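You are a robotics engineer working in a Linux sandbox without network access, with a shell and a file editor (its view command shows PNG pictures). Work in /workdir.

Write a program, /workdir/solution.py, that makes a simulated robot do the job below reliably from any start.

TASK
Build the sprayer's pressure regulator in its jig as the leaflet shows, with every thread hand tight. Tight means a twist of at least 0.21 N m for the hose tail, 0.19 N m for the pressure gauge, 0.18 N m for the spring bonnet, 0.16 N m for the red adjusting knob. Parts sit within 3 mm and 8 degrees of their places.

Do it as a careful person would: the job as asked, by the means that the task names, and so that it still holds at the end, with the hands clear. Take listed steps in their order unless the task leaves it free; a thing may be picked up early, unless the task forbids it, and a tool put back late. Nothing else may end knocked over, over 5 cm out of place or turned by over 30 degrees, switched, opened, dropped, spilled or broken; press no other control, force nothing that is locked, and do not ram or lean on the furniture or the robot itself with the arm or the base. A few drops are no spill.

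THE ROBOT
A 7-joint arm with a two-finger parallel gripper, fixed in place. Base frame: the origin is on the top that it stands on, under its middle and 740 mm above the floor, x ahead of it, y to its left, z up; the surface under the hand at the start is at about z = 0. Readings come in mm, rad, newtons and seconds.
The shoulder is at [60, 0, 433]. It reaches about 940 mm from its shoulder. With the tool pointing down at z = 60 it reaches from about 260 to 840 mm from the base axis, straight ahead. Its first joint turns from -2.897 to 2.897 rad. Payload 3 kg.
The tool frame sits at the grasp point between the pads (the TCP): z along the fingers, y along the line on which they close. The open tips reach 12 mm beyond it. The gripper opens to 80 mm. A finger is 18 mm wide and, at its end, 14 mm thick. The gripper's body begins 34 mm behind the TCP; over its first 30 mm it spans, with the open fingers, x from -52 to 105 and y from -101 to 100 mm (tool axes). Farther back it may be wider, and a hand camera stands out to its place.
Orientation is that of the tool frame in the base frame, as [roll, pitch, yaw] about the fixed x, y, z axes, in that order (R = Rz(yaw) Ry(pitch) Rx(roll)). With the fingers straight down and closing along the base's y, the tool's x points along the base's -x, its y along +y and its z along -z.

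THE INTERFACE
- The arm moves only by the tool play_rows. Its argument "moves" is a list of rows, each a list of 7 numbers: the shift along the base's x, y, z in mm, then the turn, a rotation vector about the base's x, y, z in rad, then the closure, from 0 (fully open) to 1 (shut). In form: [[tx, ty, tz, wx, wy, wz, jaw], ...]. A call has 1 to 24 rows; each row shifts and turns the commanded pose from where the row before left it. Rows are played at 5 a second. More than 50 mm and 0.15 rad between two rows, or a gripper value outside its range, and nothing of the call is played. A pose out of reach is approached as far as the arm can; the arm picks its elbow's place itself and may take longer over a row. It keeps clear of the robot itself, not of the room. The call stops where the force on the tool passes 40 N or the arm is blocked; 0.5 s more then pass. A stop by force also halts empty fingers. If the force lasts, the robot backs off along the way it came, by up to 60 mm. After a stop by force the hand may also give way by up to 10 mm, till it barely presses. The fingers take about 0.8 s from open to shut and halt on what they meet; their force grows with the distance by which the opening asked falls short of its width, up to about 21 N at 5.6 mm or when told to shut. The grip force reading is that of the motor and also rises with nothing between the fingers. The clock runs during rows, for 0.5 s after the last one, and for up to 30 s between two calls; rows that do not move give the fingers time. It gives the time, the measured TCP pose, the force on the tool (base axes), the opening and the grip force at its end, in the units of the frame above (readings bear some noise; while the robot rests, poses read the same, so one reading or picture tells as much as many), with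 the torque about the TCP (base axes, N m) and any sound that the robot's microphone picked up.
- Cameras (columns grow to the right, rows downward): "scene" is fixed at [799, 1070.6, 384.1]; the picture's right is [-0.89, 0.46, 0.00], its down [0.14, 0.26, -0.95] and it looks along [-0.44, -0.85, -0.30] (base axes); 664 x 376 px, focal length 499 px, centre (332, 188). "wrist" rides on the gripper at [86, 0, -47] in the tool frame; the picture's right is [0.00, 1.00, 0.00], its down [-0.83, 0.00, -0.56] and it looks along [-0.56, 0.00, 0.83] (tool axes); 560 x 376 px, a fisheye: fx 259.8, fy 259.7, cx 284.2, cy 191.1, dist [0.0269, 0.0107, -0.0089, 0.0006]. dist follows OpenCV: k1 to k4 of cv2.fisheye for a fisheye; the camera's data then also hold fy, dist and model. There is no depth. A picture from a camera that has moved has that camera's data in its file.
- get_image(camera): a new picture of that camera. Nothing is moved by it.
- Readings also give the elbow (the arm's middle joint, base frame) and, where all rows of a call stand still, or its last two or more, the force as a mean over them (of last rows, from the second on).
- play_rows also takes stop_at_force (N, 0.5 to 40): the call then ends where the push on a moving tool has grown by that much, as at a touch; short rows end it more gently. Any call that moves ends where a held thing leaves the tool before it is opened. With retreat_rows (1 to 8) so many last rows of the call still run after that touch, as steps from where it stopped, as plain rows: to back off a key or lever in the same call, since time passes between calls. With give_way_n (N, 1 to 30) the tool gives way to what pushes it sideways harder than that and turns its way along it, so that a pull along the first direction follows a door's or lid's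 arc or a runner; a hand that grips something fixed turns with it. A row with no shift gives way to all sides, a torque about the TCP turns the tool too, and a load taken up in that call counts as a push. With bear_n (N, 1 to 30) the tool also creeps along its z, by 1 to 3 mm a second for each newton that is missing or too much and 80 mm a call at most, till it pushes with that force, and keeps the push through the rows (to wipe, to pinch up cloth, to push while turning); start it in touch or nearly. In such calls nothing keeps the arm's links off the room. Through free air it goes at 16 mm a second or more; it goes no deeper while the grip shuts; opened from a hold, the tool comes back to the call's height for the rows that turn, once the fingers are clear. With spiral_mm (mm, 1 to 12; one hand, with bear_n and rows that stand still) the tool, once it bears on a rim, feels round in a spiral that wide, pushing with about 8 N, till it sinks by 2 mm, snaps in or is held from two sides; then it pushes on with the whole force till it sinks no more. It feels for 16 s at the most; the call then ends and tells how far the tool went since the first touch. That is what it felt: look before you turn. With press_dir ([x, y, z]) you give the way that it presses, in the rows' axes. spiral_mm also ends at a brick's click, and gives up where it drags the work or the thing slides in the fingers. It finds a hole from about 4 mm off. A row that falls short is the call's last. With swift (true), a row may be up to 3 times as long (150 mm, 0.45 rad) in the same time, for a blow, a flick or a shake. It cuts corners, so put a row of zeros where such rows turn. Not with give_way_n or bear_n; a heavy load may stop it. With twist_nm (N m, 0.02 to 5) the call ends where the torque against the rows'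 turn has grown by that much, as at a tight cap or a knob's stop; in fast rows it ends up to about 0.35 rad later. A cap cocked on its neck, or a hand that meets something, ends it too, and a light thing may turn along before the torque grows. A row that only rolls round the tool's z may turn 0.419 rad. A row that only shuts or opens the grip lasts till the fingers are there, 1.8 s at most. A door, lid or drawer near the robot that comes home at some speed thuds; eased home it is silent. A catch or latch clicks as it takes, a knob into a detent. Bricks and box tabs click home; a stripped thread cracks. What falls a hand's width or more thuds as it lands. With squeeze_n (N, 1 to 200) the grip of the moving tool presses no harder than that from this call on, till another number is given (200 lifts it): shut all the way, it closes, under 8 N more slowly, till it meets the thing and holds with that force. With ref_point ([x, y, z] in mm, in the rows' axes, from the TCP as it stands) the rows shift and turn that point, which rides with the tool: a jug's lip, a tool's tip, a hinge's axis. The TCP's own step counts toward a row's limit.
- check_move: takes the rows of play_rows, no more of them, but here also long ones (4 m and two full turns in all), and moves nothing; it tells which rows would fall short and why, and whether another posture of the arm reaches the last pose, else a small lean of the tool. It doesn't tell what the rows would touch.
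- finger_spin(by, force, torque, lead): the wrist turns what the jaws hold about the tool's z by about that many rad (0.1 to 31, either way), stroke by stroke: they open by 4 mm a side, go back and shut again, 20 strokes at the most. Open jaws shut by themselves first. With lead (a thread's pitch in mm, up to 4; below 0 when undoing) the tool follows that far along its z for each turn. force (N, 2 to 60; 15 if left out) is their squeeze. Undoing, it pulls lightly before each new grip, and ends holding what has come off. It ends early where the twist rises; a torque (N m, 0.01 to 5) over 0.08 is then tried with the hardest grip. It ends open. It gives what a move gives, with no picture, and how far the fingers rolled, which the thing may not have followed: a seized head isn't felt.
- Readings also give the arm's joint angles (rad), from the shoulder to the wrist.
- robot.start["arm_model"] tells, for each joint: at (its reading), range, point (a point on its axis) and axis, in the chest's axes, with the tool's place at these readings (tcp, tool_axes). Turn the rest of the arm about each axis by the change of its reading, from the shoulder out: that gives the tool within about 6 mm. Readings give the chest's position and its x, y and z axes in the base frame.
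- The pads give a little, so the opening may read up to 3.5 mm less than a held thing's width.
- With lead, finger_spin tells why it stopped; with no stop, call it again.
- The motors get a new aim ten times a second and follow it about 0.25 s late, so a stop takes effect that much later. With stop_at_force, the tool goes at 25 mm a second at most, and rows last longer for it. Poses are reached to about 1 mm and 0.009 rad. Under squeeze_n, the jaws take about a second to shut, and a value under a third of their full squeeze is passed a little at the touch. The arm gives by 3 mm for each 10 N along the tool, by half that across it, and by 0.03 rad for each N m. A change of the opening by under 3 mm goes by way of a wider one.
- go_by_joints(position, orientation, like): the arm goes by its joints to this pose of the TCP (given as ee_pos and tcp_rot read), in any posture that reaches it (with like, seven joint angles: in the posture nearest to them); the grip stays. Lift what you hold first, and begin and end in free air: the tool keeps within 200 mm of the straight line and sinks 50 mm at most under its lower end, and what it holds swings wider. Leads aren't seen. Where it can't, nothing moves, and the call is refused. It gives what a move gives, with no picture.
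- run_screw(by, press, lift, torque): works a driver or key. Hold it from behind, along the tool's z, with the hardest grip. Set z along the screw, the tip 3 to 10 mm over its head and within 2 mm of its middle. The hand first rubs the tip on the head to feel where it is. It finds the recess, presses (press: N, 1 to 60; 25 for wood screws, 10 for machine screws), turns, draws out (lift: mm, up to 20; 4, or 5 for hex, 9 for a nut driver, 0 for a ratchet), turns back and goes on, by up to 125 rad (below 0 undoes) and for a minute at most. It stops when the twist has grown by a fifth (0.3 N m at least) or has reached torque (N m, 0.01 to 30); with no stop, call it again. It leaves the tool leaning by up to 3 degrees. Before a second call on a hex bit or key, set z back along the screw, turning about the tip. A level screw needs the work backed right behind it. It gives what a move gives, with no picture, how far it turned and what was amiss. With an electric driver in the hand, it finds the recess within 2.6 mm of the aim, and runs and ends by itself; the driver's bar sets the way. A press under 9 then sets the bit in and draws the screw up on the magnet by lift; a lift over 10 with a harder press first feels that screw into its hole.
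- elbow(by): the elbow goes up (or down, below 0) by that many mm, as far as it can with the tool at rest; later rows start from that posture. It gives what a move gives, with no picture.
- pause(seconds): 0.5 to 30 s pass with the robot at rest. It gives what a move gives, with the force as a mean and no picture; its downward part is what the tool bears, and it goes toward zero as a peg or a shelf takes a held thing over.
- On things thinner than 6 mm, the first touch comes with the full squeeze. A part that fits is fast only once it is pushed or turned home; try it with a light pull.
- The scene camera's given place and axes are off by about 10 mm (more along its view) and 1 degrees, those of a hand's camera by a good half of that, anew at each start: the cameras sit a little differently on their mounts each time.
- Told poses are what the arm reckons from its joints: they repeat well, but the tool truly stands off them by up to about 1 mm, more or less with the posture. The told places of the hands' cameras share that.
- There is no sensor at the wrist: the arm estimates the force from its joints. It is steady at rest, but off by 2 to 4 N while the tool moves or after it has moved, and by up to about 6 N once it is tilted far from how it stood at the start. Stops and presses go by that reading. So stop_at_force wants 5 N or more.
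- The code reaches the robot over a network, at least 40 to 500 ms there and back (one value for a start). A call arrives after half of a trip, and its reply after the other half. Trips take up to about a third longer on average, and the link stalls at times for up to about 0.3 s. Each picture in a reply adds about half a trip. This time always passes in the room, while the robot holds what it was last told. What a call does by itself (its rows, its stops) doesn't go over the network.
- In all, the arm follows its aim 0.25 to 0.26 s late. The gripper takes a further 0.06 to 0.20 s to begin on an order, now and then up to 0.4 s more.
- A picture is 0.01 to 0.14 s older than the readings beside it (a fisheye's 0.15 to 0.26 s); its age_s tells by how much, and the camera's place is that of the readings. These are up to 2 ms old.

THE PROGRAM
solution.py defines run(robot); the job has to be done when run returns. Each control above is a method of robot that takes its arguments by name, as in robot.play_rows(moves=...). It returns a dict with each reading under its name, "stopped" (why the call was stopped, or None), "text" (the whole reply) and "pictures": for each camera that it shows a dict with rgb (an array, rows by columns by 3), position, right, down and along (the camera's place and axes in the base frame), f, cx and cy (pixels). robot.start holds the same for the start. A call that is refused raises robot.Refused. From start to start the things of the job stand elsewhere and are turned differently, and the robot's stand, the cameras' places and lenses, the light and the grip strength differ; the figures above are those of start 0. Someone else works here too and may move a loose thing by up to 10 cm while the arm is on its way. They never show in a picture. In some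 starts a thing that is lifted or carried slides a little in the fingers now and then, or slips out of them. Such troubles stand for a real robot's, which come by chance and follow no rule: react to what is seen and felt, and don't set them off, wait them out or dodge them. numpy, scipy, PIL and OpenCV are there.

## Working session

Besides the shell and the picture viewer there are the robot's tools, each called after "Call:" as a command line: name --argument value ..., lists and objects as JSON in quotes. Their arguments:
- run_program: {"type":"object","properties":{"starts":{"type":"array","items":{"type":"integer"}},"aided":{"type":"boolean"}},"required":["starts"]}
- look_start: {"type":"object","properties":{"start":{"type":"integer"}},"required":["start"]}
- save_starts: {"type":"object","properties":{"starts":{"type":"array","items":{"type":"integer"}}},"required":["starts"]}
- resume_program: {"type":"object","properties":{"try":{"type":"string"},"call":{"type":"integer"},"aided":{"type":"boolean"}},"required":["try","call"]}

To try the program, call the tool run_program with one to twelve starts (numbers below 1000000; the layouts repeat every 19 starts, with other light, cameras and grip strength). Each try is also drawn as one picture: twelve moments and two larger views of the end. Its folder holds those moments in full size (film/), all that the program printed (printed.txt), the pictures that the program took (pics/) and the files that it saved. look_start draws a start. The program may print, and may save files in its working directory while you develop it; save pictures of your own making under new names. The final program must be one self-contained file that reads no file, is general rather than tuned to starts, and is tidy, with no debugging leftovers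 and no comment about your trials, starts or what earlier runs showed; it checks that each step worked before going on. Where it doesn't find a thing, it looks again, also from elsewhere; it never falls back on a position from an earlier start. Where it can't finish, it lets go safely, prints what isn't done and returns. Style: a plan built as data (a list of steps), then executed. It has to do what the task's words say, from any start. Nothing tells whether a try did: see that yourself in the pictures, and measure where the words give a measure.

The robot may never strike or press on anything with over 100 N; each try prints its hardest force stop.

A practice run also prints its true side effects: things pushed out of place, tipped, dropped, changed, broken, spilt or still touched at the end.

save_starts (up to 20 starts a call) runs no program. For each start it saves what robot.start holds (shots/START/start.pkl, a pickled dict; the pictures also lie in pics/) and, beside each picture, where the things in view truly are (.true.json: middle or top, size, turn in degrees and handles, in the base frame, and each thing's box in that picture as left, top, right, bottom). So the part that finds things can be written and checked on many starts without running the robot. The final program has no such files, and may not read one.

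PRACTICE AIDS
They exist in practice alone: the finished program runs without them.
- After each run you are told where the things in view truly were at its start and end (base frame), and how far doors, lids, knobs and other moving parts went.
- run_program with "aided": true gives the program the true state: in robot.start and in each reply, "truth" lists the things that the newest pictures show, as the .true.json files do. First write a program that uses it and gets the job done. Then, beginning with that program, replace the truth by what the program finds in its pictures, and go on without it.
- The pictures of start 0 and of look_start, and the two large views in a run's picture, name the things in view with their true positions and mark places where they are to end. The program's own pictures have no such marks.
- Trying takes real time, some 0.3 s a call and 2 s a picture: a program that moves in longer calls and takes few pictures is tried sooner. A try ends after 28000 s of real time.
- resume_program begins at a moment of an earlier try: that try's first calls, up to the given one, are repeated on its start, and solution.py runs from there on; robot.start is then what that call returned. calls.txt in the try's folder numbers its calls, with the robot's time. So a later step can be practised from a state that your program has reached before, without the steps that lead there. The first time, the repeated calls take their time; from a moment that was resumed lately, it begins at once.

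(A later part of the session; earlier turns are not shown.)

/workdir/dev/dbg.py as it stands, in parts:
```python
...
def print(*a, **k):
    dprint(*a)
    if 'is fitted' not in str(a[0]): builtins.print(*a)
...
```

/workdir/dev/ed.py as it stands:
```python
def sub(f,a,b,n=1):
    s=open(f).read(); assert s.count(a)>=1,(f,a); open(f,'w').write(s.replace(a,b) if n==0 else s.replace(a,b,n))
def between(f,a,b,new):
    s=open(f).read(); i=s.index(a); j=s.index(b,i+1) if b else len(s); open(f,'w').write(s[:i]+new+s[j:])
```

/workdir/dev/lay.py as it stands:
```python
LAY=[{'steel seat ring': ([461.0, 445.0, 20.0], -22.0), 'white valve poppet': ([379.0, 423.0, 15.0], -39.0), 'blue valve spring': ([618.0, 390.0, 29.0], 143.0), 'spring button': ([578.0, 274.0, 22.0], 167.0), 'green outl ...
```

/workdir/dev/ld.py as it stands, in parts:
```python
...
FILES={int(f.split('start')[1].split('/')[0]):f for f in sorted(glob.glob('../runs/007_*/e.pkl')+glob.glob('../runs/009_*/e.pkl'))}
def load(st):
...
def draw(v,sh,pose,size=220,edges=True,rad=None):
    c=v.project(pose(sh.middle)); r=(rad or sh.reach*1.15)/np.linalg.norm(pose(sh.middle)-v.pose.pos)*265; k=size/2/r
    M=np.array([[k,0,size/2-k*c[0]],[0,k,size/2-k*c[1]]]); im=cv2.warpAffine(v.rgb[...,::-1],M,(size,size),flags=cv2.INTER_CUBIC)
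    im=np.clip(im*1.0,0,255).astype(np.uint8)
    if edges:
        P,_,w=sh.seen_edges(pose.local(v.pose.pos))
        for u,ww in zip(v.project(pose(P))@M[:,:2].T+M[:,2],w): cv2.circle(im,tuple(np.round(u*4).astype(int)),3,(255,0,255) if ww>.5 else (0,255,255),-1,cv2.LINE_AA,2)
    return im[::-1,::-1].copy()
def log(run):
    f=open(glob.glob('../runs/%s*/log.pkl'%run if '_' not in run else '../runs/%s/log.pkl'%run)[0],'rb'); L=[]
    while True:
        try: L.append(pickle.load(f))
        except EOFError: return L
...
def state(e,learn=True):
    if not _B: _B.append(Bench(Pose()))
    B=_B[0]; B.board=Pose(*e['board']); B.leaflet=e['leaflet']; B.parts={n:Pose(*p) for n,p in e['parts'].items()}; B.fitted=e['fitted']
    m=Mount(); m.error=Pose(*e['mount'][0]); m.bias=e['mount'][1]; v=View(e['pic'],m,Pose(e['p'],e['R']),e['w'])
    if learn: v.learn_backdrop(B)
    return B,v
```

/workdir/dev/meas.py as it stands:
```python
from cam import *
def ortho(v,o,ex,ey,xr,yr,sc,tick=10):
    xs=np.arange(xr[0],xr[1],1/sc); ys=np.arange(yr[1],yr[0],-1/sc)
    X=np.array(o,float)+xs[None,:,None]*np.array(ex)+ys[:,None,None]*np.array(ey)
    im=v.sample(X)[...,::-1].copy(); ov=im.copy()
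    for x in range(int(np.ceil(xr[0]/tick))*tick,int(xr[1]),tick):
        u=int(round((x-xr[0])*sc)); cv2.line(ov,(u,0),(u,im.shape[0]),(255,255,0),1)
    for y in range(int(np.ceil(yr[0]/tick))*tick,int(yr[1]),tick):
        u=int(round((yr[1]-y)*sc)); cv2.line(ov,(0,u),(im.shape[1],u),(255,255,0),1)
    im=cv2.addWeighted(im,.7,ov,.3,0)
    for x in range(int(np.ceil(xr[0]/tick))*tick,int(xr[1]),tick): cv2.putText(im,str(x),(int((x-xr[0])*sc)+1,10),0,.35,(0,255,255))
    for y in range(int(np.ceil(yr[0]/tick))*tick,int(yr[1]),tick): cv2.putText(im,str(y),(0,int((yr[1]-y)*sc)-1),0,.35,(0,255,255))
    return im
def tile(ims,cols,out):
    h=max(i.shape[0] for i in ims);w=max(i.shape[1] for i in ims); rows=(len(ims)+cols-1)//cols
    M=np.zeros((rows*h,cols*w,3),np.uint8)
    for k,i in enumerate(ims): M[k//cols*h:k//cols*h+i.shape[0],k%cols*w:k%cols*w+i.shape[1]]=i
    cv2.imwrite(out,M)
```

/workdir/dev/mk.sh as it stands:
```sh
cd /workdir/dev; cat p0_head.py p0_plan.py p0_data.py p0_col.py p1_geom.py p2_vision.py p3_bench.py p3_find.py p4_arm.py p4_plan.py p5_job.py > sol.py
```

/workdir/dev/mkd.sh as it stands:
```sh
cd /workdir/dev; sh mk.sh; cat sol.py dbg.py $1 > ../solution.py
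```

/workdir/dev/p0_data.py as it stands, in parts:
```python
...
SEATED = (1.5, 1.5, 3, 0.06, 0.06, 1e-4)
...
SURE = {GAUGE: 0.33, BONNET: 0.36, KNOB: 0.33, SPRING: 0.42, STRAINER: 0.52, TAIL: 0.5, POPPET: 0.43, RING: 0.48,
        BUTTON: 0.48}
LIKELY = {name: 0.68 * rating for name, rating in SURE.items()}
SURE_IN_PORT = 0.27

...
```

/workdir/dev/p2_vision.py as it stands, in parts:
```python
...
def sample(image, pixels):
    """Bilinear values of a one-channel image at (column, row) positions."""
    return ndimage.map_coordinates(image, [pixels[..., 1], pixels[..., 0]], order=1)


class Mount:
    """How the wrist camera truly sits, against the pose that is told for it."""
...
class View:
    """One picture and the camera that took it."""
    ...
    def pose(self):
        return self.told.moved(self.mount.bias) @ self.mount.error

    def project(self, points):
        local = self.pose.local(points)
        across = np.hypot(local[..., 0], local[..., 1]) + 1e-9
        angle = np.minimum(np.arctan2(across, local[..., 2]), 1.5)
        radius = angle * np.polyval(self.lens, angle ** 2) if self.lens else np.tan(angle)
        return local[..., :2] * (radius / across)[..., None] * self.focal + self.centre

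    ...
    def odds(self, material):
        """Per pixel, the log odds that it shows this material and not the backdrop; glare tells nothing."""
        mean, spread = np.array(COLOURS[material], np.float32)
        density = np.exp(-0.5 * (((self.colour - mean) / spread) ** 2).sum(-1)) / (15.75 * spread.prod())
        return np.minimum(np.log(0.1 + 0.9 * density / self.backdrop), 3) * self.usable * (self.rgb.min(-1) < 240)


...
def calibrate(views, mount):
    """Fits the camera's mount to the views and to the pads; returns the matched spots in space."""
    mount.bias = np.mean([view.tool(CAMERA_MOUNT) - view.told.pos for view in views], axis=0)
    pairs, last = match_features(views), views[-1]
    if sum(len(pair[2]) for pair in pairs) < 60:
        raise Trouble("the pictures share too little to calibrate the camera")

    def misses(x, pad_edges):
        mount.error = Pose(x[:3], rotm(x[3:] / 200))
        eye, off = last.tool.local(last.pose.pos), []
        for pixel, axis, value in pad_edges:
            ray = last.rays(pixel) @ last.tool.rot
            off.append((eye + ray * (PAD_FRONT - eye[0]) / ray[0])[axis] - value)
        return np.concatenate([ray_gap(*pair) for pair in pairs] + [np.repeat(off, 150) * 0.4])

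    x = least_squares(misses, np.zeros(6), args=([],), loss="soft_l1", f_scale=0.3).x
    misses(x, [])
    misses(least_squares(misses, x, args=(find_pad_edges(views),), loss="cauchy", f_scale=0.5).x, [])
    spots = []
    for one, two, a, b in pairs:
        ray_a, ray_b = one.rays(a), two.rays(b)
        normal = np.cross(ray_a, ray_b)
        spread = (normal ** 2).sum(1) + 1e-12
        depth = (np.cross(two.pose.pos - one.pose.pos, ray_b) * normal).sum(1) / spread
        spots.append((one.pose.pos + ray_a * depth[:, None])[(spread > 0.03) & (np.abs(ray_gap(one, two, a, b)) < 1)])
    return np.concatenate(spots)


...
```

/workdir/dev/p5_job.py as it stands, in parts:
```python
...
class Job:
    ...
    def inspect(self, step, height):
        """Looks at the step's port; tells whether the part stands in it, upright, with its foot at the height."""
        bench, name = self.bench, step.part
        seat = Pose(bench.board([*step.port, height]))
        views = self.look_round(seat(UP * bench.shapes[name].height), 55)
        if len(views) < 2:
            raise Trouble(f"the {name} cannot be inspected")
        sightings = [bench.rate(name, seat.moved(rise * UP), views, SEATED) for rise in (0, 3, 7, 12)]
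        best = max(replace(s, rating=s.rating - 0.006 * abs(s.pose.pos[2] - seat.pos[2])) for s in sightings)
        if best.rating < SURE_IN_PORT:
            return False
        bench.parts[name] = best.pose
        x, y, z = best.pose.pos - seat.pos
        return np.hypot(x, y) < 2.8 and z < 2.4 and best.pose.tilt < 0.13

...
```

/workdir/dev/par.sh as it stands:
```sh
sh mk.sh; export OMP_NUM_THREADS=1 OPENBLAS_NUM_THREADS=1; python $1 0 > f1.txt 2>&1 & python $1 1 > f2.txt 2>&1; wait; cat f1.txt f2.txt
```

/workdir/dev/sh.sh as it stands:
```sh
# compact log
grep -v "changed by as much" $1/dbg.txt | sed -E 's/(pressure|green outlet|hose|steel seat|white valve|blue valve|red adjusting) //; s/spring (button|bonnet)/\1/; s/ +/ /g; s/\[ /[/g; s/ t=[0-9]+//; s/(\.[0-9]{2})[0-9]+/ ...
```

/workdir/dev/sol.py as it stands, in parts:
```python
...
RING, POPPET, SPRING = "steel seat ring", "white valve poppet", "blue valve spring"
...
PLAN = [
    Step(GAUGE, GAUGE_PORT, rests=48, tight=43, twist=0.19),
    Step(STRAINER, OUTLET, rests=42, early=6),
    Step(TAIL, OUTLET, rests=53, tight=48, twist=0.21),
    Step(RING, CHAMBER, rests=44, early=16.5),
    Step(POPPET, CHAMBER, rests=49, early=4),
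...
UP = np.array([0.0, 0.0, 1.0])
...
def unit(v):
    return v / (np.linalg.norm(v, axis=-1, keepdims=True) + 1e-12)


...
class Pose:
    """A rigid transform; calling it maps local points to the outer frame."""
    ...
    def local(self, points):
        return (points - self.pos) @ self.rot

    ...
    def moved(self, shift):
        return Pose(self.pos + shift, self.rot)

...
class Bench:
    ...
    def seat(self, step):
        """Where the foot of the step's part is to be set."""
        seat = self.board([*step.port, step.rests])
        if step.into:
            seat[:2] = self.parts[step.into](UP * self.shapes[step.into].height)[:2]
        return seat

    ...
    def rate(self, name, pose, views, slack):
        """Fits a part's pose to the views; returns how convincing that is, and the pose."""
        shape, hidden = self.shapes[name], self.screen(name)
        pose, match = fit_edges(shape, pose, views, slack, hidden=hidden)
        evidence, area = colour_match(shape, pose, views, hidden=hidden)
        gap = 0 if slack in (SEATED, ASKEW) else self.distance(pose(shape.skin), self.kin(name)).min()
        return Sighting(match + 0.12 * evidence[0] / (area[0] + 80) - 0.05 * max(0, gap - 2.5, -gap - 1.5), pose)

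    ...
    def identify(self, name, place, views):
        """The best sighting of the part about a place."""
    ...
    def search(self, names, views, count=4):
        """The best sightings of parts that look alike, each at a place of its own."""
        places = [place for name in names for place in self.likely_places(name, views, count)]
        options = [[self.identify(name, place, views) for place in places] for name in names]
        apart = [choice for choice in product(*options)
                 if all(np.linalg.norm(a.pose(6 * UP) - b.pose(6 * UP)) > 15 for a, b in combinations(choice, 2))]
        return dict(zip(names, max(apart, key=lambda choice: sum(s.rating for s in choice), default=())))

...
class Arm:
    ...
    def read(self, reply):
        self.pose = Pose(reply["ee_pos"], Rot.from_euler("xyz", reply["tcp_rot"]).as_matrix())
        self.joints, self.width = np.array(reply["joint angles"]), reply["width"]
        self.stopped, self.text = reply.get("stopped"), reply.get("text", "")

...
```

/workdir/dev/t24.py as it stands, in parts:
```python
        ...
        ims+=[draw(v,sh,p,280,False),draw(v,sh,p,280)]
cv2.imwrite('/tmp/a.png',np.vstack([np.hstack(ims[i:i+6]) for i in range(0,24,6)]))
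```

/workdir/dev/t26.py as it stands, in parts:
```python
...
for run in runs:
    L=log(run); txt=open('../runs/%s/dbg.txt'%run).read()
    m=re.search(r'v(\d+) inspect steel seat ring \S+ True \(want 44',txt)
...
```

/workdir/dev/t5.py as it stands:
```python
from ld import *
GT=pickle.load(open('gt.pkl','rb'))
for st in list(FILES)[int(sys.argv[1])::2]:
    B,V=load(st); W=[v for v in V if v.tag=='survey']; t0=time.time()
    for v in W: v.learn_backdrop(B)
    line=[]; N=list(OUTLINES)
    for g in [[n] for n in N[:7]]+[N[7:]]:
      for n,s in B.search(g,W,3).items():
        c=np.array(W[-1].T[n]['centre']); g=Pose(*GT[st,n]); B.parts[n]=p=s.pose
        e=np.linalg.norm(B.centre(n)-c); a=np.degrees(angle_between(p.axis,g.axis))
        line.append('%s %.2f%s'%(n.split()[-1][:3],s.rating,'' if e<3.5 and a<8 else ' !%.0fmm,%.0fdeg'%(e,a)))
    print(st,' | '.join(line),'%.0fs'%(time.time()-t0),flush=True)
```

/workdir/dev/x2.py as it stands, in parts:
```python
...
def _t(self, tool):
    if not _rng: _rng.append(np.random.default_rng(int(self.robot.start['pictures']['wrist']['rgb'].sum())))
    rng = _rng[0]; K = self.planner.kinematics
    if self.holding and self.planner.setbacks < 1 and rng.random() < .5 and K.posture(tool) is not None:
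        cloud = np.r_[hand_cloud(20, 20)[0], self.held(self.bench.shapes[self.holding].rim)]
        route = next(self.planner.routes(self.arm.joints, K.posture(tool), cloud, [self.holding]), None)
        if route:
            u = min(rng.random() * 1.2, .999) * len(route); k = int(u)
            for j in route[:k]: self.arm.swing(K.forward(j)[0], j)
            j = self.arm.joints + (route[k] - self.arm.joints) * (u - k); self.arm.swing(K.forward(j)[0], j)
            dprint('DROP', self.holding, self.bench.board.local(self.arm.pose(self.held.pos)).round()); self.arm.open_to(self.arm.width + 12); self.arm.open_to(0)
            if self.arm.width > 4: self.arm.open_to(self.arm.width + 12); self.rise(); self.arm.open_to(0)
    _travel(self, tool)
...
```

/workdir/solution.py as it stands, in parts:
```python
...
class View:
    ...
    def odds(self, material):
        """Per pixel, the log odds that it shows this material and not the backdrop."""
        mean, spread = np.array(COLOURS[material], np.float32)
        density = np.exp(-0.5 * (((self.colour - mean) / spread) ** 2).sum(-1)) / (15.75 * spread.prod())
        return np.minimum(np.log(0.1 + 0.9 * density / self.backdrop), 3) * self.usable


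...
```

```bash
cd /workdir/dev; cat > t27.py <<'E'
from ld import *
import os,re
runs=sorted(os.path.basename(d) for d in glob.glob('../runs/01[59]_*'))[int(sys.argv[1])::2]
for run in runs:
    L=log(run); txt=open('../runs/%s/dbg.txt'%run).read(); out=[]
    for prev,st in zip(PLAN,PLAN[1:]):
        if prev.port!=st.port: continue
        k=int(re.search(r'v(\d+) inspect %s \S+ True \(want %g'%(prev.part,prev.tight or prev.rests),txt)[1])
        V=[state(e)[1] for e in L[k-3:k]]; B,_=state(L[k]); seat=Pose(B.board([*st.port,st.rests]))
        s=max(replace(s,rating=s.rating-.006*abs(s.pose.pos[2]-seat.pos[2])) for s in [B.rate(st.part,seat.moved(r*UP),V,SEATED) for r in (0,3,7,12)])
        s2=B.identify(st.part,seat(B.shapes[st.part].middle),V)
        out.append('%s %.2f z%+.0f id %.2f/%.2f'%(st.part.split()[-1],s.rating,s.pose.pos[2]-seat.pos[2],s2.rating,SURE[st.part]))
    print(' | '.join(out),flush=True)
E
sh par.sh t27.py
```

```text
tail -0.04 z+1 id 0.05/0.50 | poppet 0.18 z+0 id 0.27/0.43 | spring 0.05 z-3 id 0.11/0.42 | button 0.00 z-1 id 0.25/0.48 | bonnet 0.05 z+0 id 0.03/0.36 | knob -0.05 z+3 id -0.05/0.33
tail 0.08 z-0 id 0.15/0.50 | poppet 0.16 z-0 id 0.21/0.43 | spring 0.07 z-3 id 0.17/0.42 | button 0.08 z+5 id 0.25/0.48 | bonnet 0.12 z-1 id 0.17/0.36 | knob -0.01 z+3 id 0.04/0.33
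tail -0.01 z-0 id 0.10/0.50 | poppet 0.16 z-1 id 0.22/0.43 | spring 0.09 z-4 id 0.13/0.42 | button 0.01 z-1 id 0.26/0.48 | bonnet 0.03 z-1 id 0.08/0.36 | knob -0.06 z+4 id -0.01/0.33
tail -0.04 z+2 id 0.08/0.50 | poppet 0.19 z+0 id 0.20/0.43 | spring 0.03 z-3 id 0.09/0.42 | button 0.03 z+2 id 0.22/0.48 | bonnet 0.03 z+1 id 0.03/0.36 | knob -0.02 z+3 id 0.02/0.33
tail -0.03 z-1 id 0.06/0.50 | poppet 0.19 z+6 id 0.25/0.43 | spring 0.02 z-3 id 0.11/0.42 | button 0.02 z+4 id 0.26/0.48 | bonnet 0.01 z-2 id 0.04/0.36 | knob -0.05 z+3 id -0.04/0.33
tail -0.04 z+1 id 0.04/0.50 | poppet 0.20 z+0 id 0.23/0.43 | spring 0.06 z-3 id 0.08/0.42 | button 0.01 z+1 id 0.25/0.48 | bonnet 0.02 z-3 id 0.07/0.36 | knob -0.05 z+4 id -0.00/0.33
tail 0.02 z+1 id 0.12/0.50 | poppet 0.17 z-2 id 0.19/0.43 | spring 0.05 z-3 id 0.01/0.42 | button 0.03 z+6 id 0.26/0.48 | bonnet 0.06 z+6 id 0.14/0.36 | knob -0.03 z+3 id 0.04/0.33
tail 0.07 z+0 id 0.16/0.50 | poppet 0.24 z-0 id 0.24/0.43 | spring 0.07 z-4 id 0.12/0.42 | button 0.06 z+4 id 0.25/0.48 | bonnet 0.11 z+1 id 0.09/0.36 | knob -0.00 z+4 id 0.05/0.33
tail -0.07 z+2 id 0.02/0.50 | poppet 0.11 z+3 id 0.27/0.43 | spring 0.03 z-3 id -0.00/0.42 | button 0.01 z+4 id 0.26/0.48 | bonnet 0.00 z+3 id 0.02/0.36 | knob -0.08 z+2 id -0.04/0.33
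tail 0.02 z+1 id 0.09/0.50 | poppet 0.22 z+0 id 0.26/0.43 | spring 0.10 z-4 id 0.17/0.42 | button 0.04 z+1 id 0.26/0.48 | bonnet 0.08 z-1 id 0.15/0.36 | knob 0.00 z+3 id 0.05/0.33
tail -0.04 z+1 id 0.06/0.50 | poppet 0.20 z+0 id 0.21/0.43 | spring -0.01 z-3 id 0.08/0.42 | button 0.01 z+4 id 0.08/0.48 | bonnet 0.02 z+1 id 0.03/0.36 | knob -0.05 z+2 id -0.01/0.33
tail -0.06 z+1 id -0.00/0.50 | poppet 0.17 z+0 id 0.18/0.43 | spring 0.01 z-3 id 0.10/0.42 | button -0.02 z+5 id 0.27/0.48 | bonnet -0.02 z-3 id 0.04/0.36 | knob -0.08 z+3 id -0.03/0.33
tail -0.01 z+0 id 0.06/0.50 | poppet 0.16 z+0 id 0.16/0.43 | spring 0.02 z+4 id 0.06/0.42 | button 0.04 z+1 id 0.25/0.48 | bonnet 0.03 z-1 id 0.09/0.36 | knob -0.05 z+3 id 0.00/0.33
tail -0.01 z+0 id 0.14/0.50 | poppet 0.18 z+0 id 0.21/0.43 | spring 0.00 z+3 id 0.12/0.42 | button 0.02 z+2 id 0.21/0.48 | bonnet 0.06 z+1 id 0.04/0.36 | knob -0.06 z+4 id -0.02/0.33
tail 0.01 z+1 id 0.14/0.50 | poppet 0.19 z-0 id 0.28/0.43 | spring 0.06 z-3 id 0.13/0.42 | button 0.08 z+5 id 0.27/0.48 | bonnet 0.07 z-1 id 0.09/0.36 | knob -0.04 z+2 id 0.06/0.33
tail -0.03 z+1 id 0.04/0.50 | poppet 0.23 z-2 id 0.26/0.43 | spring 0.04 z-3 id 0.09/0.42 | button 0.03 z+4 id 0.33/0.48 | bonnet 0.04 z+1 id 0.10/0.36 | knob -0.08 z-2 id -0.01/0.33
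```

```bash
cd /workdir/dev; cat > e.py <<'E'
from ed import *
sub('p2_vision.py','''backdrop; glare tells nothing."""''','''backdrop."""''')
sub('p2_vision.py','''        return np.minimum(np.log(0.1 + 0.9 * density / self.backdrop), 3) * self.usable * (self.rgb.min(-1) < 240)
''','''        glare = (self.rgb.min(-1) >= 240) & (material in ("white", "steel"))
        return np.minimum(np.log(0.1 + 0.9 * np.maximum(density / self.backdrop, glare)), 3) * self.usable
''')
sub('p0_data.py','SURE_IN_PORT = 0.27','SURE_IN_PORT = {**dict.fromkeys(SURE, 0.28), RING: 0.24, POPPET: 0.4}')
sub('p5_job.py','SURE_IN_PORT:','SURE_IN_PORT[name]:')
E
python e.py; sh par.sh t5.py; python lint.py
```

```text
19 bon 0.67 | gau 0.70 | kno 0.79 | tai 0.87 | spr 1.01 | str 0.96 | pop 0.80 | rin 0.64 | but 0.96 51s
29 bon 0.69 | gau 0.62 | kno 0.86 | tai 0.81 | spr 1.05 | str 0.97 | pop 0.77 | rin 0.70 | but 0.90 58s
35 bon 0.66 | gau 0.57 | kno 0.74 | tai 0.96 | spr 1.01 | str 0.97 | pop 0.92 | rin 0.57 | but 0.89 58s
40 bon 0.69 | gau 0.71 | kno 0.89 | tai 0.99 | spr 1.02 | str 0.86 | pop 0.79 | rin 0.67 | but 0.68 61s
42 bon 0.68 | gau 0.80 | kno 0.86 | tai 0.95 | spr 1.01 | str 0.93 | pop 0.93 | rin 0.56 | but 0.93 55s
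45 bon 0.68 | gau 0.61 | kno 0.57 | tai 0.92 | spr 0.95 | str 0.88 | pop 0.78 | rin 0.74 | but 0.95 53s
47 bon 0.71 | gau 0.63 | kno 0.89 | tai 0.93 | spr 0.94 | str 0.87 | pop 0.99 | rin 0.71 | but 0.73 70s
50 bon 0.60 | gau 0.67 | kno 0.77 | tai 0.87 | spr 1.02 | str 0.89 | pop 0.89 | rin 0.63 | but 0.72 66s
53 bon 0.57 | gau 0.83 | kno 0.85 | tai 0.89 | spr 0.97 | str 0.94 | pop 0.85 | rin 0.72 | but 0.60 67s
20 bon 0.67 | gau 0.62 | kno 0.85 | tai 0.73 | spr 0.93 | str 0.92 | pop 0.70 | rin 0.59 | but 0.96 56s
32 bon 0.68 | gau 0.75 | kno 0.77 | tai 0.88 | spr 0.80 | str 0.75 | pop 0.71 | rin 0.52 !3mm,20deg | but 0.72 59s
36 bon 0.70 | gau 0.76 | kno 0.91 | tai 0.86 | spr 1.01 | str 0.94 | pop 0.90 | rin 0.46 !1mm,177deg | but 0.75 !3mm,13deg 63s
41 bon 0.68 | gau 0.52 | kno 0.87 | tai 0.96 | spr 1.08 | str 0.84 | pop 0.80 | rin 0.64 | but 0.92 65s
44 bon 0.74 | gau 0.75 | kno 0.69 | tai 0.94 | spr 0.98 | str 0.82 | pop 0.95 | rin 0.62 | but 0.79 60s
46 bon 0.71 | gau 0.69 | kno 0.75 | tai 0.82 | spr 0.95 | str 0.90 | pop 0.78 | rin 0.69 | but 0.60 59s
49 bon 0.69 | gau 0.57 | kno 0.84 | tai 0.95 | spr 0.84 | str 0.99 | pop 0.79 | rin 0.67 | but 0.59 70s
52 bon 0.65 | gau 0.74 | kno 0.74 | tai 0.93 | spr 0.96 | str 0.96 | pop 0.85 | rin 0.62 | but 0.87 69s
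56 bon 0.67 | gau 0.75 | kno 0.80 | tai 0.69 | spr 1.02 | str 0.96 | pop 0.89 | rin 0.60 | but 0.87 61s
unused def run 1590
```

```bash
cd /workdir/dev; cat > t28.py <<'E'
from ld import *
ims=[]
for st in FILES:
    B,V=load(st); a,b,c=B.leaflet; t=V[-1].T.get('regulator leaflet'); x0=B.board.local(np.array(t['centre']))[0] if t else 0
    X,Z=np.meshgrid(x0+np.linspace(-225,225,440),np.linspace(270,0,300)); P=B.board(np.stack([X,a+b*X+c*Z,Z],-1))
    n=B.board.rot@unit(np.array([b,-1,c])); best=np.zeros(X.shape); im=np.zeros((*X.shape,3),np.uint8)
    S=pickle.load(open('../shots/%d/start.pkl'%(st%19),'rb'))
    for v in V+[View(S['pictures']['scene'],Mount())]:
        d=v.pose.pos-P; u=v.project(P); q=(unit(d)@n)*v.focal[0]**2/(d**2).sum(-1)*sample(v.usable,u)
        w=cv2.remap(v.rgb[...,::-1].copy(),u.astype(np.float32),None,cv2.INTER_CUBIC); m=q>best; im[m]=w[m]; best=np.maximum(best,q)
    cv2.putText(im,str(st%19),(400,20),0,.7,(0,0,255),2); ims.append(im)
ims+=[ims[0]*0]*2
cv2.imwrite('/tmp/a.png',np.vstack([np.hstack(ims[i:i+4]) for i in range(0,20,4)]))
E
python t28.py
```

```text
(no output)
```

View /tmp/a.png

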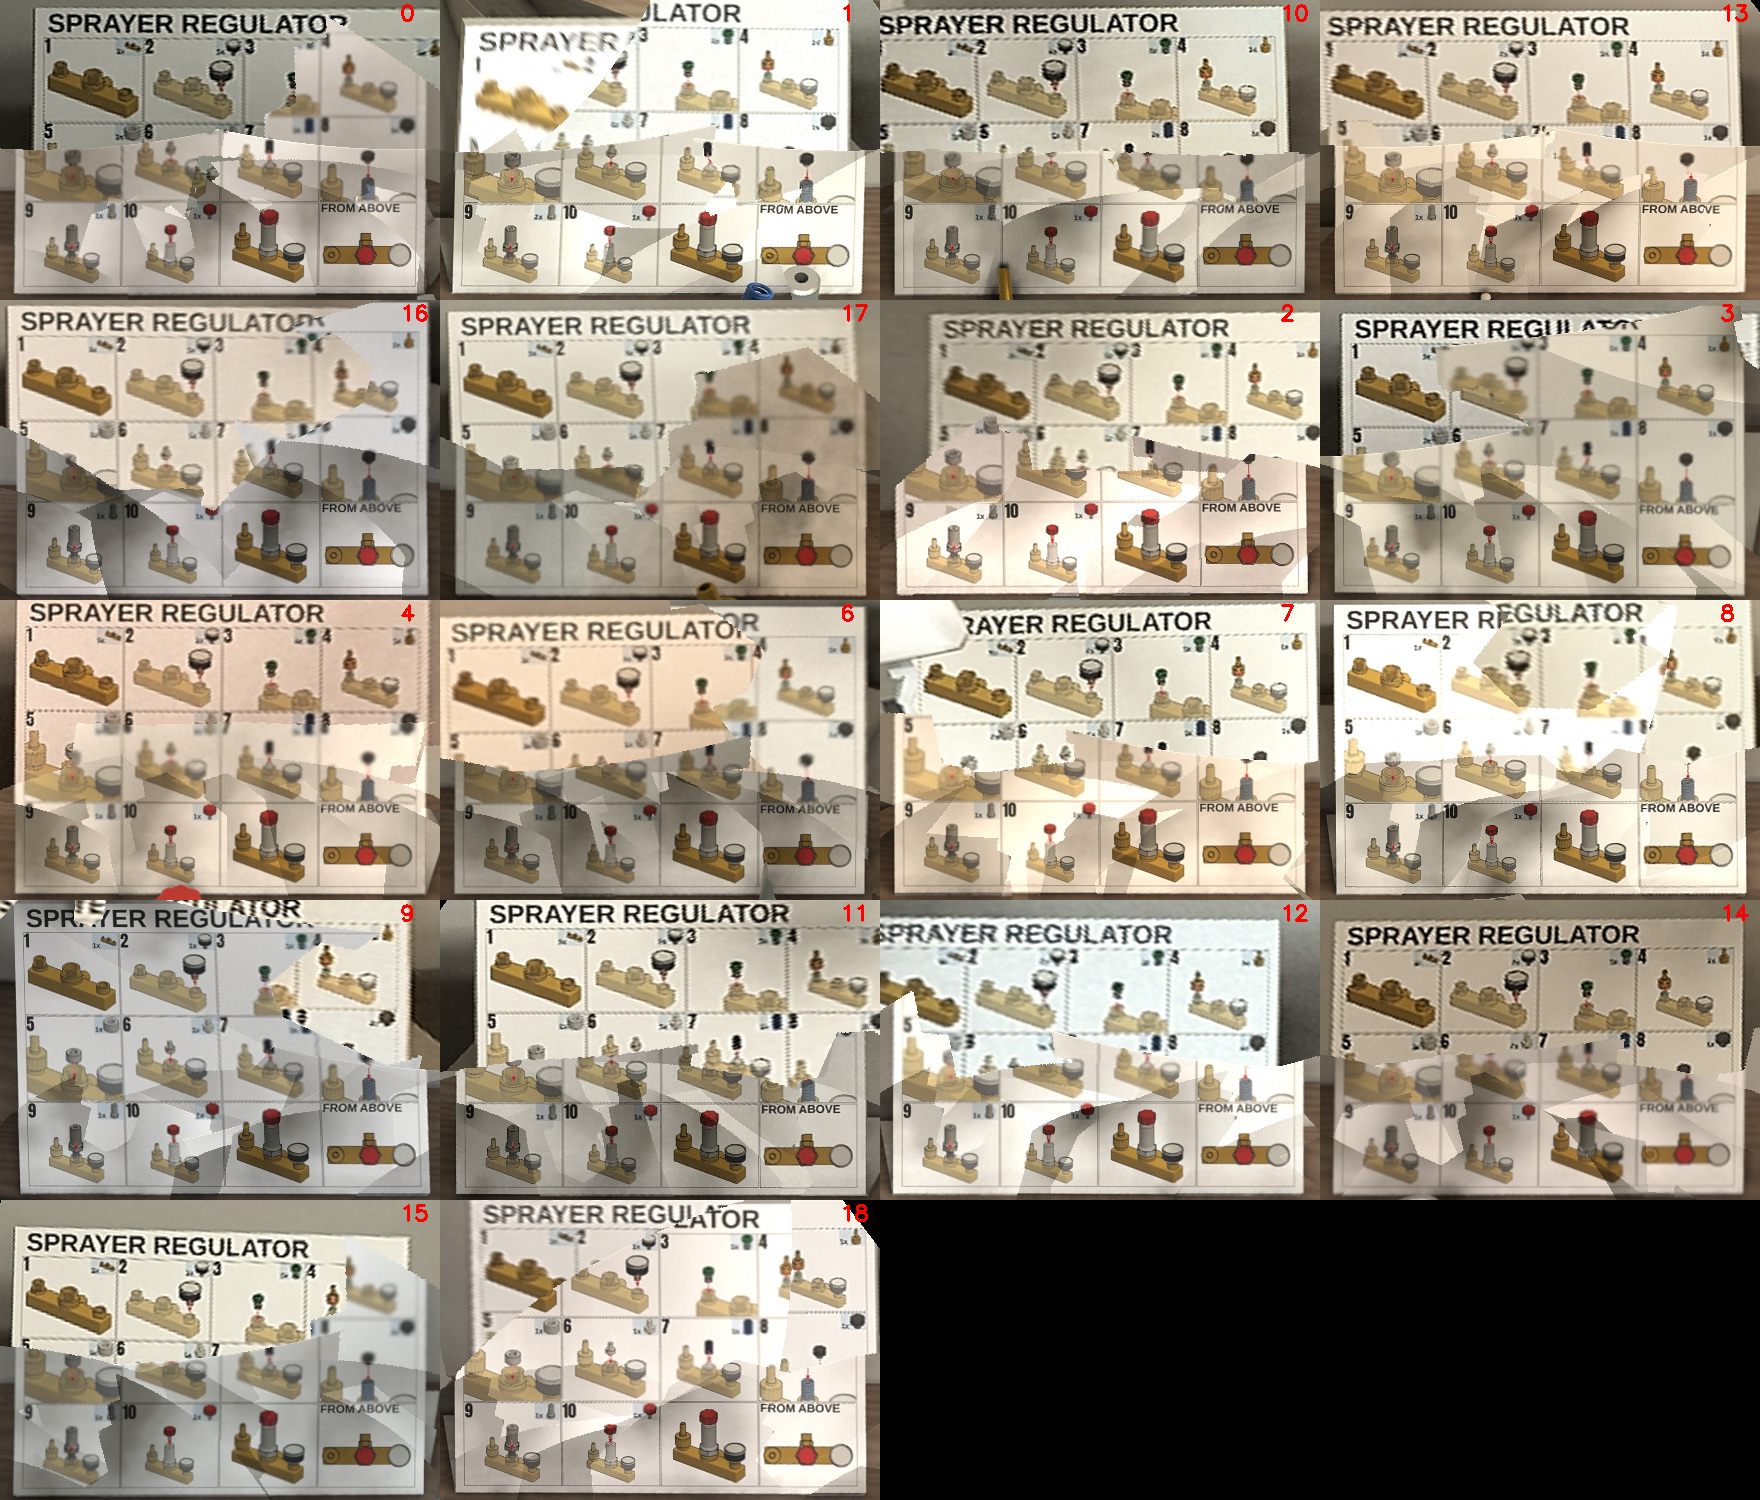

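```bash
cd /workdir/dev; sed -i 's/rng.random() \* 1.2, .999/rng.random() * 1.5, .999/' x2.py; sh mkd.sh x2.py
```

```text
(no output)
```

Call:
run_program --starts '[203,204,206,207,196,200,193,202]' --aided true

```text
start 203: the program ran to its end; ended at 1561 s after 696 calls; force stops 0; side effects: none; picture: runs/021_start203/film.png
truly, at the start (base frame, mm): steel seat ring middle [352.0, 437.0, 10.0], turned 0.0 degrees; white valve poppet middle [394.0, 446.0, 9.0], turned 1.0 degrees; blue valve spring middle [420.0, 110.0, 15.0], turned 19.0 degrees; spring button middle [457.0, 421.0, 22.0], turned -88.0 degrees; green outlet strainer middle [426.0, 161.0, 26.0], turned 123.0 degrees; hose tail middle [551.0, 411.0, 38.0], turned 178.0 degrees; pressure gauge middle [272.0, 340.0, 34.0], turned -142.0 degrees; spring bonnet middle [735.0, 200.0, 47.0], turned 165.0 degrees; red adjusting knob middle [493.0, 377.0, 33.0], turned 13.0 degrees
truly, at the end (base frame, mm): hose tail middle [388.0, 269.0, 72.0], turned 138.0 degrees; pressure gauge middle [512.0, 270.0, 63.0], turned 155.0 degrees; spring bonnet middle [450.0, 270.0, 85.0], turned -159.0 degrees; red adjusting knob middle [450.0, 270.0, 124.0], turned 3.0 degrees; regulator body middle [450.0, 281.0, 39.0], turned 0.0 degrees; regulator board middle [450.0, 280.0, 16.0], turned 0.0 degrees; regulator leaflet middle [450.0, 560.0, 133.0], turned 0.0 degrees
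Trying again, as the pressure gauge slipped out of the fingers.
Trying again, as the hose tail slipped out of the fingers.
Trying again, as the steel seat ring slipped out of the fingers.
Trying again, as the blue valve spring slipped out of the fingers.
END fitted 9 real 1801 cpu 228 sim 1561 pics 149 grip 36

start 204: the program ran to its end; ended at 2020 s after 813 calls; force stops 0; side effects: none; picture: runs/021_start204/film.png
truly, at the start (base frame, mm): steel seat ring middle [315.0, 211.0, 20.0], turned 52.0 degrees; white valve poppet middle [515.0, 514.0, 15.0], turned 115.0 degrees; blue valve spring middle [360.0, 343.0, 15.0], turned 24.0 degrees; spring button middle [505.0, 330.0, 22.0], turned -142.0 degrees; green outlet strainer middle [559.0, 370.0, 26.0], turned 125.0 degrees; hose tail middle [568.0, 482.0, 38.0], turned -74.0 degrees; pressure gauge middle [643.0, 212.0, 34.0], turned -79.0 degrees; spring bonnet middle [480.0, 408.0, 47.0], turned 22.0 degrees; red adjusting knob middle [308.0, 279.0, 19.0], turned 38.0 degrees; regulator body middle [482.0, 225.0, 39.0], turned -135.0 degrees; regulator board middle [481.0, 226.0, 16.0], turned -135.0 degrees
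truly, at the end (base frame, mm): white valve poppet middle [474.0, 238.0, 66.0], turned -11.0 degrees; blue valve spring middle [586.0, 205.0, 29.0], turned 97.0 degrees; spring button middle [505.0, 330.0, 22.0], turned -142.0 degrees; hose tail middle [518.0, 278.0, 72.0], turned -137.0 degrees; pressure gauge middle [430.0, 190.0, 63.0], turned -51.0 degrees; spring bonnet middle [480.0, 408.0, 47.0], turned 22.0 degrees; red adjusting knob middle [308.0, 279.0, 19.0], turned 38.0 degrees; regulator body middle [482.0, 226.0, 39.0], turned -135.0 degrees; regulator board middle [481.0, 226.0, 16.0], turned -135.0 degrees; regulator leaflet middle [692.0, 41.0, 133.0], turned -136.0 degrees
Trying again, as the pressure gauge slipped out of the fingers.
Trying again, as the green outlet strainer slipped out of the fingers.
Trying again, as the white valve poppet slipped out of the fingers.
Trying again, as the blue valve spring did not go in.
Trying again, as the blue valve spring did not go in.
Trying again, as the blue valve spring did not go in.
Trying again, as the blue valve spring did not go in.
Trying again, as the blue valve spring did not go in.
Trying again, as the blue valve spring did not go in.
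Trying again, as the blue valve spring did not go in.
Trying again, as the blue valve spring did not go in.
Trying again, as the blue valve spring did not go in.
Trying again, as the blue valve spring did not go in.
Stopped, as the blue valve spring did not go in. Not fitted: blue valve spring, spring button, spring bonnet, red adjusting knob.
END fitted 5 real 2644 cpu 179 sim 2020 pics 144 grip 24

start 206: the program ran to its end; ended at 1839 s after 661 calls; force stops 0; side effects: none; picture: runs/021_start206/film.png
truly, at the start (base frame, mm): steel seat ring middle [759.0, 374.0, 20.0], turned 146.0 degrees; white valve poppet middle [368.0, 305.0, 29.0], turned -92.0 degrees; blue valve spring middle [552.0, 161.0, 29.0], turned -28.0 degrees; spring button middle [730.0, 413.0, 22.0], turned -142.0 degrees; green outlet strainer middle [612.0, 409.0, 26.0], turned -131.0 degrees; hose tail middle [665.0, 481.0, 38.0], turned 55.0 degrees; pressure gauge middle [184.0, 336.0, 20.0], turned 71.0 degrees; spring bonnet middle [414.0, 373.0, 47.0], turned 101.0 degrees; red adjusting knob middle [464.0, 447.0, 33.0], turned 100.0 degrees; regulator body middle [482.0, 296.0, 39.0], turned -135.0 degrees
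truly, at the end (base frame, mm): hose tail middle [517.0, 348.0, 72.0], turned 89.0 degrees; pressure gauge middle [430.0, 260.0, 63.0], turned -166.0 degrees; spring bonnet middle [474.0, 304.0, 85.0], turned 140.0 degrees; red adjusting knob middle [474.0, 304.0, 124.0], turned 171.0 degrees; regulator body middle [482.0, 296.0, 39.0], turned -135.0 degrees; regulator board middle [481.0, 297.0, 16.0], turned -135.0 degrees; regulator leaflet middle [695.0, 115.0, 133.0], turned -134.0 degrees
Trying again, as the pressure gauge slipped out of the fingers.
Trying again, as the green outlet strainer slipped out of the fingers.
Trying again, as the hose tail slipped out of the fingers.
Trying again, as the spring bonnet slipped out of the fingers.
Trying again, as the red adjusting knob slipped out of the fingers.
END fitted 9 real 1985 cpu 269 sim 1839 pics 140 grip 21

start 207: the program ran to its end; ended at 1712 s after 756 calls; force stops 0; side effects: none; picture: runs/021_start207/film.png
truly, at the start (base frame, mm): steel seat ring middle [384.0, 292.0, 10.0], turned 32.0 degrees; white valve poppet middle [507.0, 310.0, 29.0], turned -109.0 degrees; blue valve spring middle [528.0, 119.0, 29.0], turned 172.0 degrees; spring button middle [625.0, 525.0, 8.0], turned -127.0 degrees; green outlet strainer middle [746.0, 402.0, 26.0], turned 97.0 degrees; hose tail middle [601.0, 68.0, 38.0], turned 87.0 degrees; pressure gauge middle [461.0, 143.0, 34.0], turned 74.0 degrees; spring bonnet middle [402.0, 201.0, 47.0], turned 5.0 degrees; red adjusting knob middle [293.0, 71.0, 33.0], turned -56.0 degrees; regulator leaflet middle [759.0, 34.0, 133.0], turned -135.0 degrees; regulator body middle [552.0, 225.0, 39.0], turned -135.0 degrees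; regulator board middle [552.0, 226.0, 16.0], turned -135.0 degrees
truly, at the end (base frame, mm): hose tail middle [588.0, 277.0, 72.0], turned 171.0 degrees; pressure gauge middle [501.0, 189.0, 63.0], turned 98.0 degrees; spring bonnet middle [544.0, 233.0, 85.0], turned -95.0 degrees; red adjusting knob middle [544.0, 233.0, 124.0], turned -47.0 degrees; regulator body middle [552.0, 225.0, 39.0], turned -135.0 degrees; regulator board middle [552.0, 226.0, 16.0], turned -135.0 degrees; regulator leaflet middle [759.0, 34.0, 133.0], turned -135.0 degrees
Trying again, as the pressure gauge slipped out of the fingers.
Trying again, as the steel seat ring slipped out of the fingers.
Trying again, as the white valve poppet slipped out of the fingers.
Trying again, as the spring bonnet slipped out of the fingers.
END fitted 9 real 1944 cpu 237 sim 1712 pics 169 grip 39

start 196: the program ran to its end; ended at 2037 s after 879 calls; force stops 0; side effects: none; picture: runs/021_start196/film.png
truly, at the start (base frame, mm): steel seat ring middle [611.0, 228.0, 20.0], turned 144.0 degrees; white valve poppet middle [703.0, 375.0, 29.0], turned 166.0 degrees; blue valve spring middle [410.0, 301.0, 29.0], turned 30.0 degrees; spring button middle [567.0, 524.0, 22.0], turned -94.0 degrees; green outlet strainer middle [511.0, 561.0, 12.0], turned -25.0 degrees; hose tail middle [395.0, 221.0, 38.0], turned 157.0 degrees; pressure gauge middle [610.0, 391.0, 34.0], turned -59.0 degrees; spring bonnet middle [530.0, 154.0, 47.0], turned -11.0 degrees; red adjusting knob middle [358.0, 342.0, 33.0], turned -132.0 degrees; regulator body middle [482.0, 296.0, 39.0], turned -135.0 degrees; regulator board middle [481.0, 297.0, 16.0], turned -135.0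 degrees
truly, at the end (base frame, mm): hose tail middle [518.0, 347.0, 72.0], turned 130.0 degrees; pressure gauge middle [430.0, 259.0, 63.0], turned -7.0 degrees; spring bonnet middle [474.0, 303.0, 85.0], turned 25.0 degrees; red adjusting knob middle [474.0, 303.0, 124.0], turned 67.0 degrees; regulator body middle [482.0, 295.0, 39.0], turned -135.0 degrees; regulator board middle [481.0, 297.0, 16.0], turned -135.0 degrees; regulator leaflet middle [707.0, 124.0, 133.0], turned -136.0 degrees
Trying again, as the pressure gauge slipped out of the fingers.
Trying again, as the green outlet strainer slipped out of the fingers.
Trying again, as the hose tail slipped out of the fingers.
Trying again, as the steel seat ring slipped out of the fingers.
Trying again, as the spring bonnet slipped out of the fingers.
Trying again, as the red adjusting knob slipped out of the fingers.
END fitted 9 real 2140 cpu 286 sim 2036 pics 191 grip 20

start 200: the program ran to its end; ended at 1976 s after 814 calls; force stops 0; side effects: none; picture: runs/021_start200/film.png
truly, at the start (base frame, mm): steel seat ring middle [307.0, 171.0, 20.0], turned -103.0 degrees; white valve poppet middle [392.0, 134.0, 29.0], turned -171.0 degrees; blue valve spring middle [274.0, 388.0, 29.0], turned -91.0 degrees; spring button middle [283.0, 218.0, 22.0], turned -82.0 degrees; green outlet strainer middle [358.0, 399.0, 26.0], turned 140.0 degrees; hose tail middle [301.0, 454.0, 24.0], turned -180.0 degrees; pressure gauge middle [643.0, 182.0, 34.0], turned -166.0 degrees; spring bonnet middle [613.0, 410.0, 47.0], turned -10.0 degrees; red adjusting knob middle [513.0, 207.0, 33.0], turned -14.0 degrees; regulator leaflet middle [400.0, 560.0, 133.0], turned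 0.0 degrees; regulator body middle [400.0, 281.0, 39.0], turned 0.0 degrees; regulator board middle [400.0, 280.0, 16.0], turned 0.0 degrees
truly, at the end (base frame, mm): hose tail middle [339.0, 270.0, 72.0], turned -125.0 degrees; pressure gauge middle [463.0, 269.0, 63.0], turned -134.0 degrees; spring bonnet middle [401.0, 270.0, 85.0], turned 23.0 degrees; red adjusting knob middle [401.0, 270.0, 124.0], turned -71.0 degrees; regulator body middle [401.0, 281.0, 39.0], turned 0.0 degrees; regulator board middle [400.0, 280.0, 16.0], turned 0.0 degrees; regulator leaflet middle [400.0, 560.0, 133.0], turned 0.0 degrees
Trying again, as the green outlet strainer slipped out of the fingers.
Trying again, as the hose tail slipped out of the fingers.
Trying again, as the blue valve spring slipped out of the fingers.
Trying again, as the spring bonnet slipped out of the fingers.
END fitted 9 real 2038 cpu 263 sim 1976 pics 174 grip 36

start 193: the program ran to its end; ended at 2260 s after 943 calls; force stops 0; side effects: none; picture: runs/021_start193/film.png
truly, at the start (base frame, mm): steel seat ring middle [368.0, 44.0, 20.0], turned 174.0 degrees; white valve poppet middle [627.0, 103.0, 29.0], turned 75.0 degrees; blue valve spring middle [725.0, 203.0, 29.0], turned 7.0 degrees; spring button middle [561.0, 116.0, 22.0], turned 55.0 degrees; green outlet strainer middle [370.0, 197.0, 26.0], turned 146.0 degrees; hose tail middle [612.0, 407.0, 38.0], turned 174.0 degrees; pressure gauge middle [361.0, 271.0, 20.0], turned 164.0 degrees; spring bonnet middle [427.0, 223.0, 47.0], turned -103.0 degrees; red adjusting knob middle [481.0, 41.0, 33.0], turned 124.0 degrees; regulator body middle [482.0, 155.0, 39.0], turned -135.0 degrees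; regulator board middle [481.0, 155.0, 16.0], turned -135.0 degrees
truly, at the end (base frame, mm): hose tail middle [518.0, 206.0, 72.0], turned -164.0 degrees; pressure gauge middle [430.0, 118.0, 63.0], turned 134.0 degrees; spring bonnet middle [474.0, 162.0, 85.0], turned -85.0 degrees; red adjusting knob middle [474.0, 162.0, 124.0], turned 65.0 degrees; regulator body middle [482.0, 154.0, 39.0], turned -135.0 degrees; regulator board middle [481.0, 155.0, 16.0], turned -135.0 degrees; regulator leaflet middle [652.0, -70.0, 133.0], turned -134.0 degrees
Trying again, as the pressure gauge slipped out of the fingers.
Trying again, as the hose tail slipped out of the fingers.
Trying again, as the white valve poppet slipped out of the fingers.
Trying again, as the blue valve spring slipped out of the fingers.
Trying again, as the blue valve spring is no longer where it was.
Trying again, as the spring button slipped out of the fingers.
END fitted 9 real 2338 cpu 381 sim 2260 pics 206 grip 44

start 202: the program ran to its end; ended at 2134 s after 800 calls; force stops 0; side effects: none; picture: runs/021_start202/film.png
truly, at the start (base frame, mm): steel seat ring middle [491.0, 293.0, 20.0], turned -150.0 degrees; white valve poppet middle [334.0, 299.0, 29.0], turned 178.0 degrees; blue valve spring middle [560.0, 327.0, 29.0], turned -123.0 degrees; spring button middle [366.0, 34.0, 22.0], turned 113.0 degrees; green outlet strainer middle [274.0, 114.0, 26.0], turned 38.0 degrees; hose tail middle [324.0, 41.0, 38.0], turned 96.0 degrees; pressure gauge middle [640.0, 191.0, 34.0], turned 56.0 degrees; spring bonnet middle [509.0, 98.0, 47.0], turned 9.0 degrees; red adjusting knob middle [496.0, 21.0, 19.0], turned -30.0 degrees; regulator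 leaflet middle [497.0, 458.0, 133.0], turned 0.0 degrees; regulator body middle [500.0, 181.0, 39.0], turned 0.0 degrees; regulator board middle [500.0, 180.0, 16.0], turned 0.0 degrees
truly, at the end (base frame, mm): hose tail middle [439.0, 169.0, 72.0], turned 103.0 degrees; pressure gauge middle [563.0, 170.0, 63.0], turned 90.0 degrees; spring bonnet middle [501.0, 170.0, 85.0], turned -61.0 degrees; red adjusting knob middle [501.0, 170.0, 124.0], turned -45.0 degrees; regulator body middle [500.0, 181.0, 39.0], turned 0.0 degrees; regulator board middle [500.0, 180.0, 16.0], turned 0.0 degrees; regulator leaflet middle [497.0, 458.0, 133.0], turned 0.0 degrees
Trying again, as the green outlet strainer slipped out of the fingers.
Trying again, as the steel seat ring slipped out of the fingers.
Trying again, as the white valve poppet slipped out of the fingers.
Trying again, as the blue valve spring slipped out of the fingers.
END fitted 9 real 2110 cpu 286 sim 2133 pics 189 grip 25
```

```bash
cd /workdir/runs; sh ../dev/sh.sh 021_start204 | grep -v POSTURE | grep -A32 "ring is fitted" | cut -c1-150; cd ../dev; cat > t29.py <<'E'
from ld import *
import re
L=log('021_start204'); txt=open('../runs/021_start204/dbg.txt').read()
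k=int(re.findall(r'v(\d+) inspect white valve poppet',txt)[-1]); hs=[int(x) for x in re.findall(r'v(\d+) follow_slide',txt) if int(x)>k]
ims=[]
for i in [k-3,k-2,k-1,hs[0]-1,hs[1]-1,hs[2]-1]:
    B,v=state(L[i],False); ims.append(draw(v,B.shapes[POPPET],Pose(B.board([0,-10,49])),280,False,28))
cv2.imwrite('/tmp/a.png',np.hstack(ims))
E
python t29.py
```

```text
The ring is fitted.
#280 v65 identify poppet 0.87 at [-227.8 -179.3 15. ] tilt 0 (err [0.5 -0. 0.5] T 0)
#280 v65 plan poppet tilt 0>0 lean 0>0 w 10/22 tcp [0. 0. 30.] to [-0. -10. 49.]
#283 v66 last_look 0.87 rolled 0.0
DROP poppet [-8. -12. 98.]
Trying again, as the poppet slipped out of the fingers.
#310 v69 inspect poppet 0.46 True (want 49) at [-0.3 -10. 64.2] tilt 3 (err [-1. -2.6 -2.3] T 56) [10s]
The poppet is fitted.
#319 v72 identify spring 0.97 at [3.3 -168.1 14.6] tilt 0 (err [-0.2 -0.2 0.1] T 0)
#328 v75 identify poppet 0.80 at [-2.4 -10.8 66.8] tilt 58 (err [-0.1 -0.5 0.3] T 56)
#337 v78 inspect poppet 0.98 True (want 49) at [-0.1 -10. 63.5] tilt 3 (err [-1.2 -2.7 -3. ] T 56) [11s]
#346 v81 identify spring 1.00 at [3.3 -168.1 14.6] tilt 0 (err [-0.2 -0.2 0.1] T 0)
#346 v81 plan spring tilt 0>0 lean 0>0 w 18/30 tcp [0. 0. 27.] to [-1. -10. 65.]
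#349 v82 last_look 0.79 rolled 0.0
#359 v83 hand w 16.7 at [-0.9 -10.8 124.5] tilt 0 (err [-0.1 -0.6 -0. ] T 0)
 #365 play_rows [475.2, 235.2, 98.3] F [1.8, -2.3, 11.4] w 16.7 the tool went since the first touch: [-0.4, 0.3, -2.0]
#367 v84 hand w 16.7 at [-1.8 -13. 121.6] tilt 0 (err [1. 0.7 -1.9] T 2)
 #372 play_rows [476.4, 234.6, 96.5] F [-2.8, 2.4, 6.8] w 16.9 the tool went since the first touch: [1.1, -0.2, -1.8]
Trying again, as the spring did not go in.
#389 v87 identify spring 0.86 at [-18.2 -115. 28.6] tilt 0 (err [-0.6 0.4 0.1] T 0)
#389 v87 plan spring tilt 0>0 lean 0>0 w 18/30 tcp [0. 0. 27.] to [-1. -10. 65.]
#392 v88 last_look 0.76 rolled 0.0
#405 v89 hand w 17.5 at [-0.8 -10.2 124.2] tilt 0 (err [0.2 -0. -0.3] T 1)
 #411 play_rows [475.4, 235.2, 95.9] F [-0.7, -2.2, 11.1] w 16.9 the tool went since the first touch: [0.0, 0.9, -3.1]
#413 v90 hand w 16.9 SLID [-0.5 0.2 -3.1 0. -1.6 0. ] at [-2.9 -12.2 124.2] tilt 2 (err [0.3 0.8 -0.3] T 4)
 #419 play_rows [474.7, 235.3, 94.1] F [4.0, 0.3, 9.7] w 16.9 the tool went since the first touch: [-1.3, 0.6, -1.6]
Trying again, as the spring did not go in.
#436 v93 identify spring 0.98 at [-57.6 90.7 28.6] tilt 0 (err [-0.3 -0.4 0.1] T 0)
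#436 v93 plan spring tilt 0>0 lean 0>0 w 18/30 tcp [0. 0. 27.] to [-1. -10. 65.]
#439 v94 last_look 0.75 rolled 0.0
#447 v95 hand w 17.5 at [-1. -10.6 124.6] tilt 0 (err [-0.9 0.4 0.1] T 0)
 #450 play_rows [476.5, 231.1, 96.2] F [0.0, 9.8, 9.2] w 16.9 the tool went since the first touch: [2.3, -3.0, -4.8]
#452 v96 hand w 16.9 SLID [-3. -0.1 -2.4 0. -1. 0. ] at [4.4 -6.5 123.5] tilt 1 (err [-3.9 -0.3 -2. ] T 5)
```

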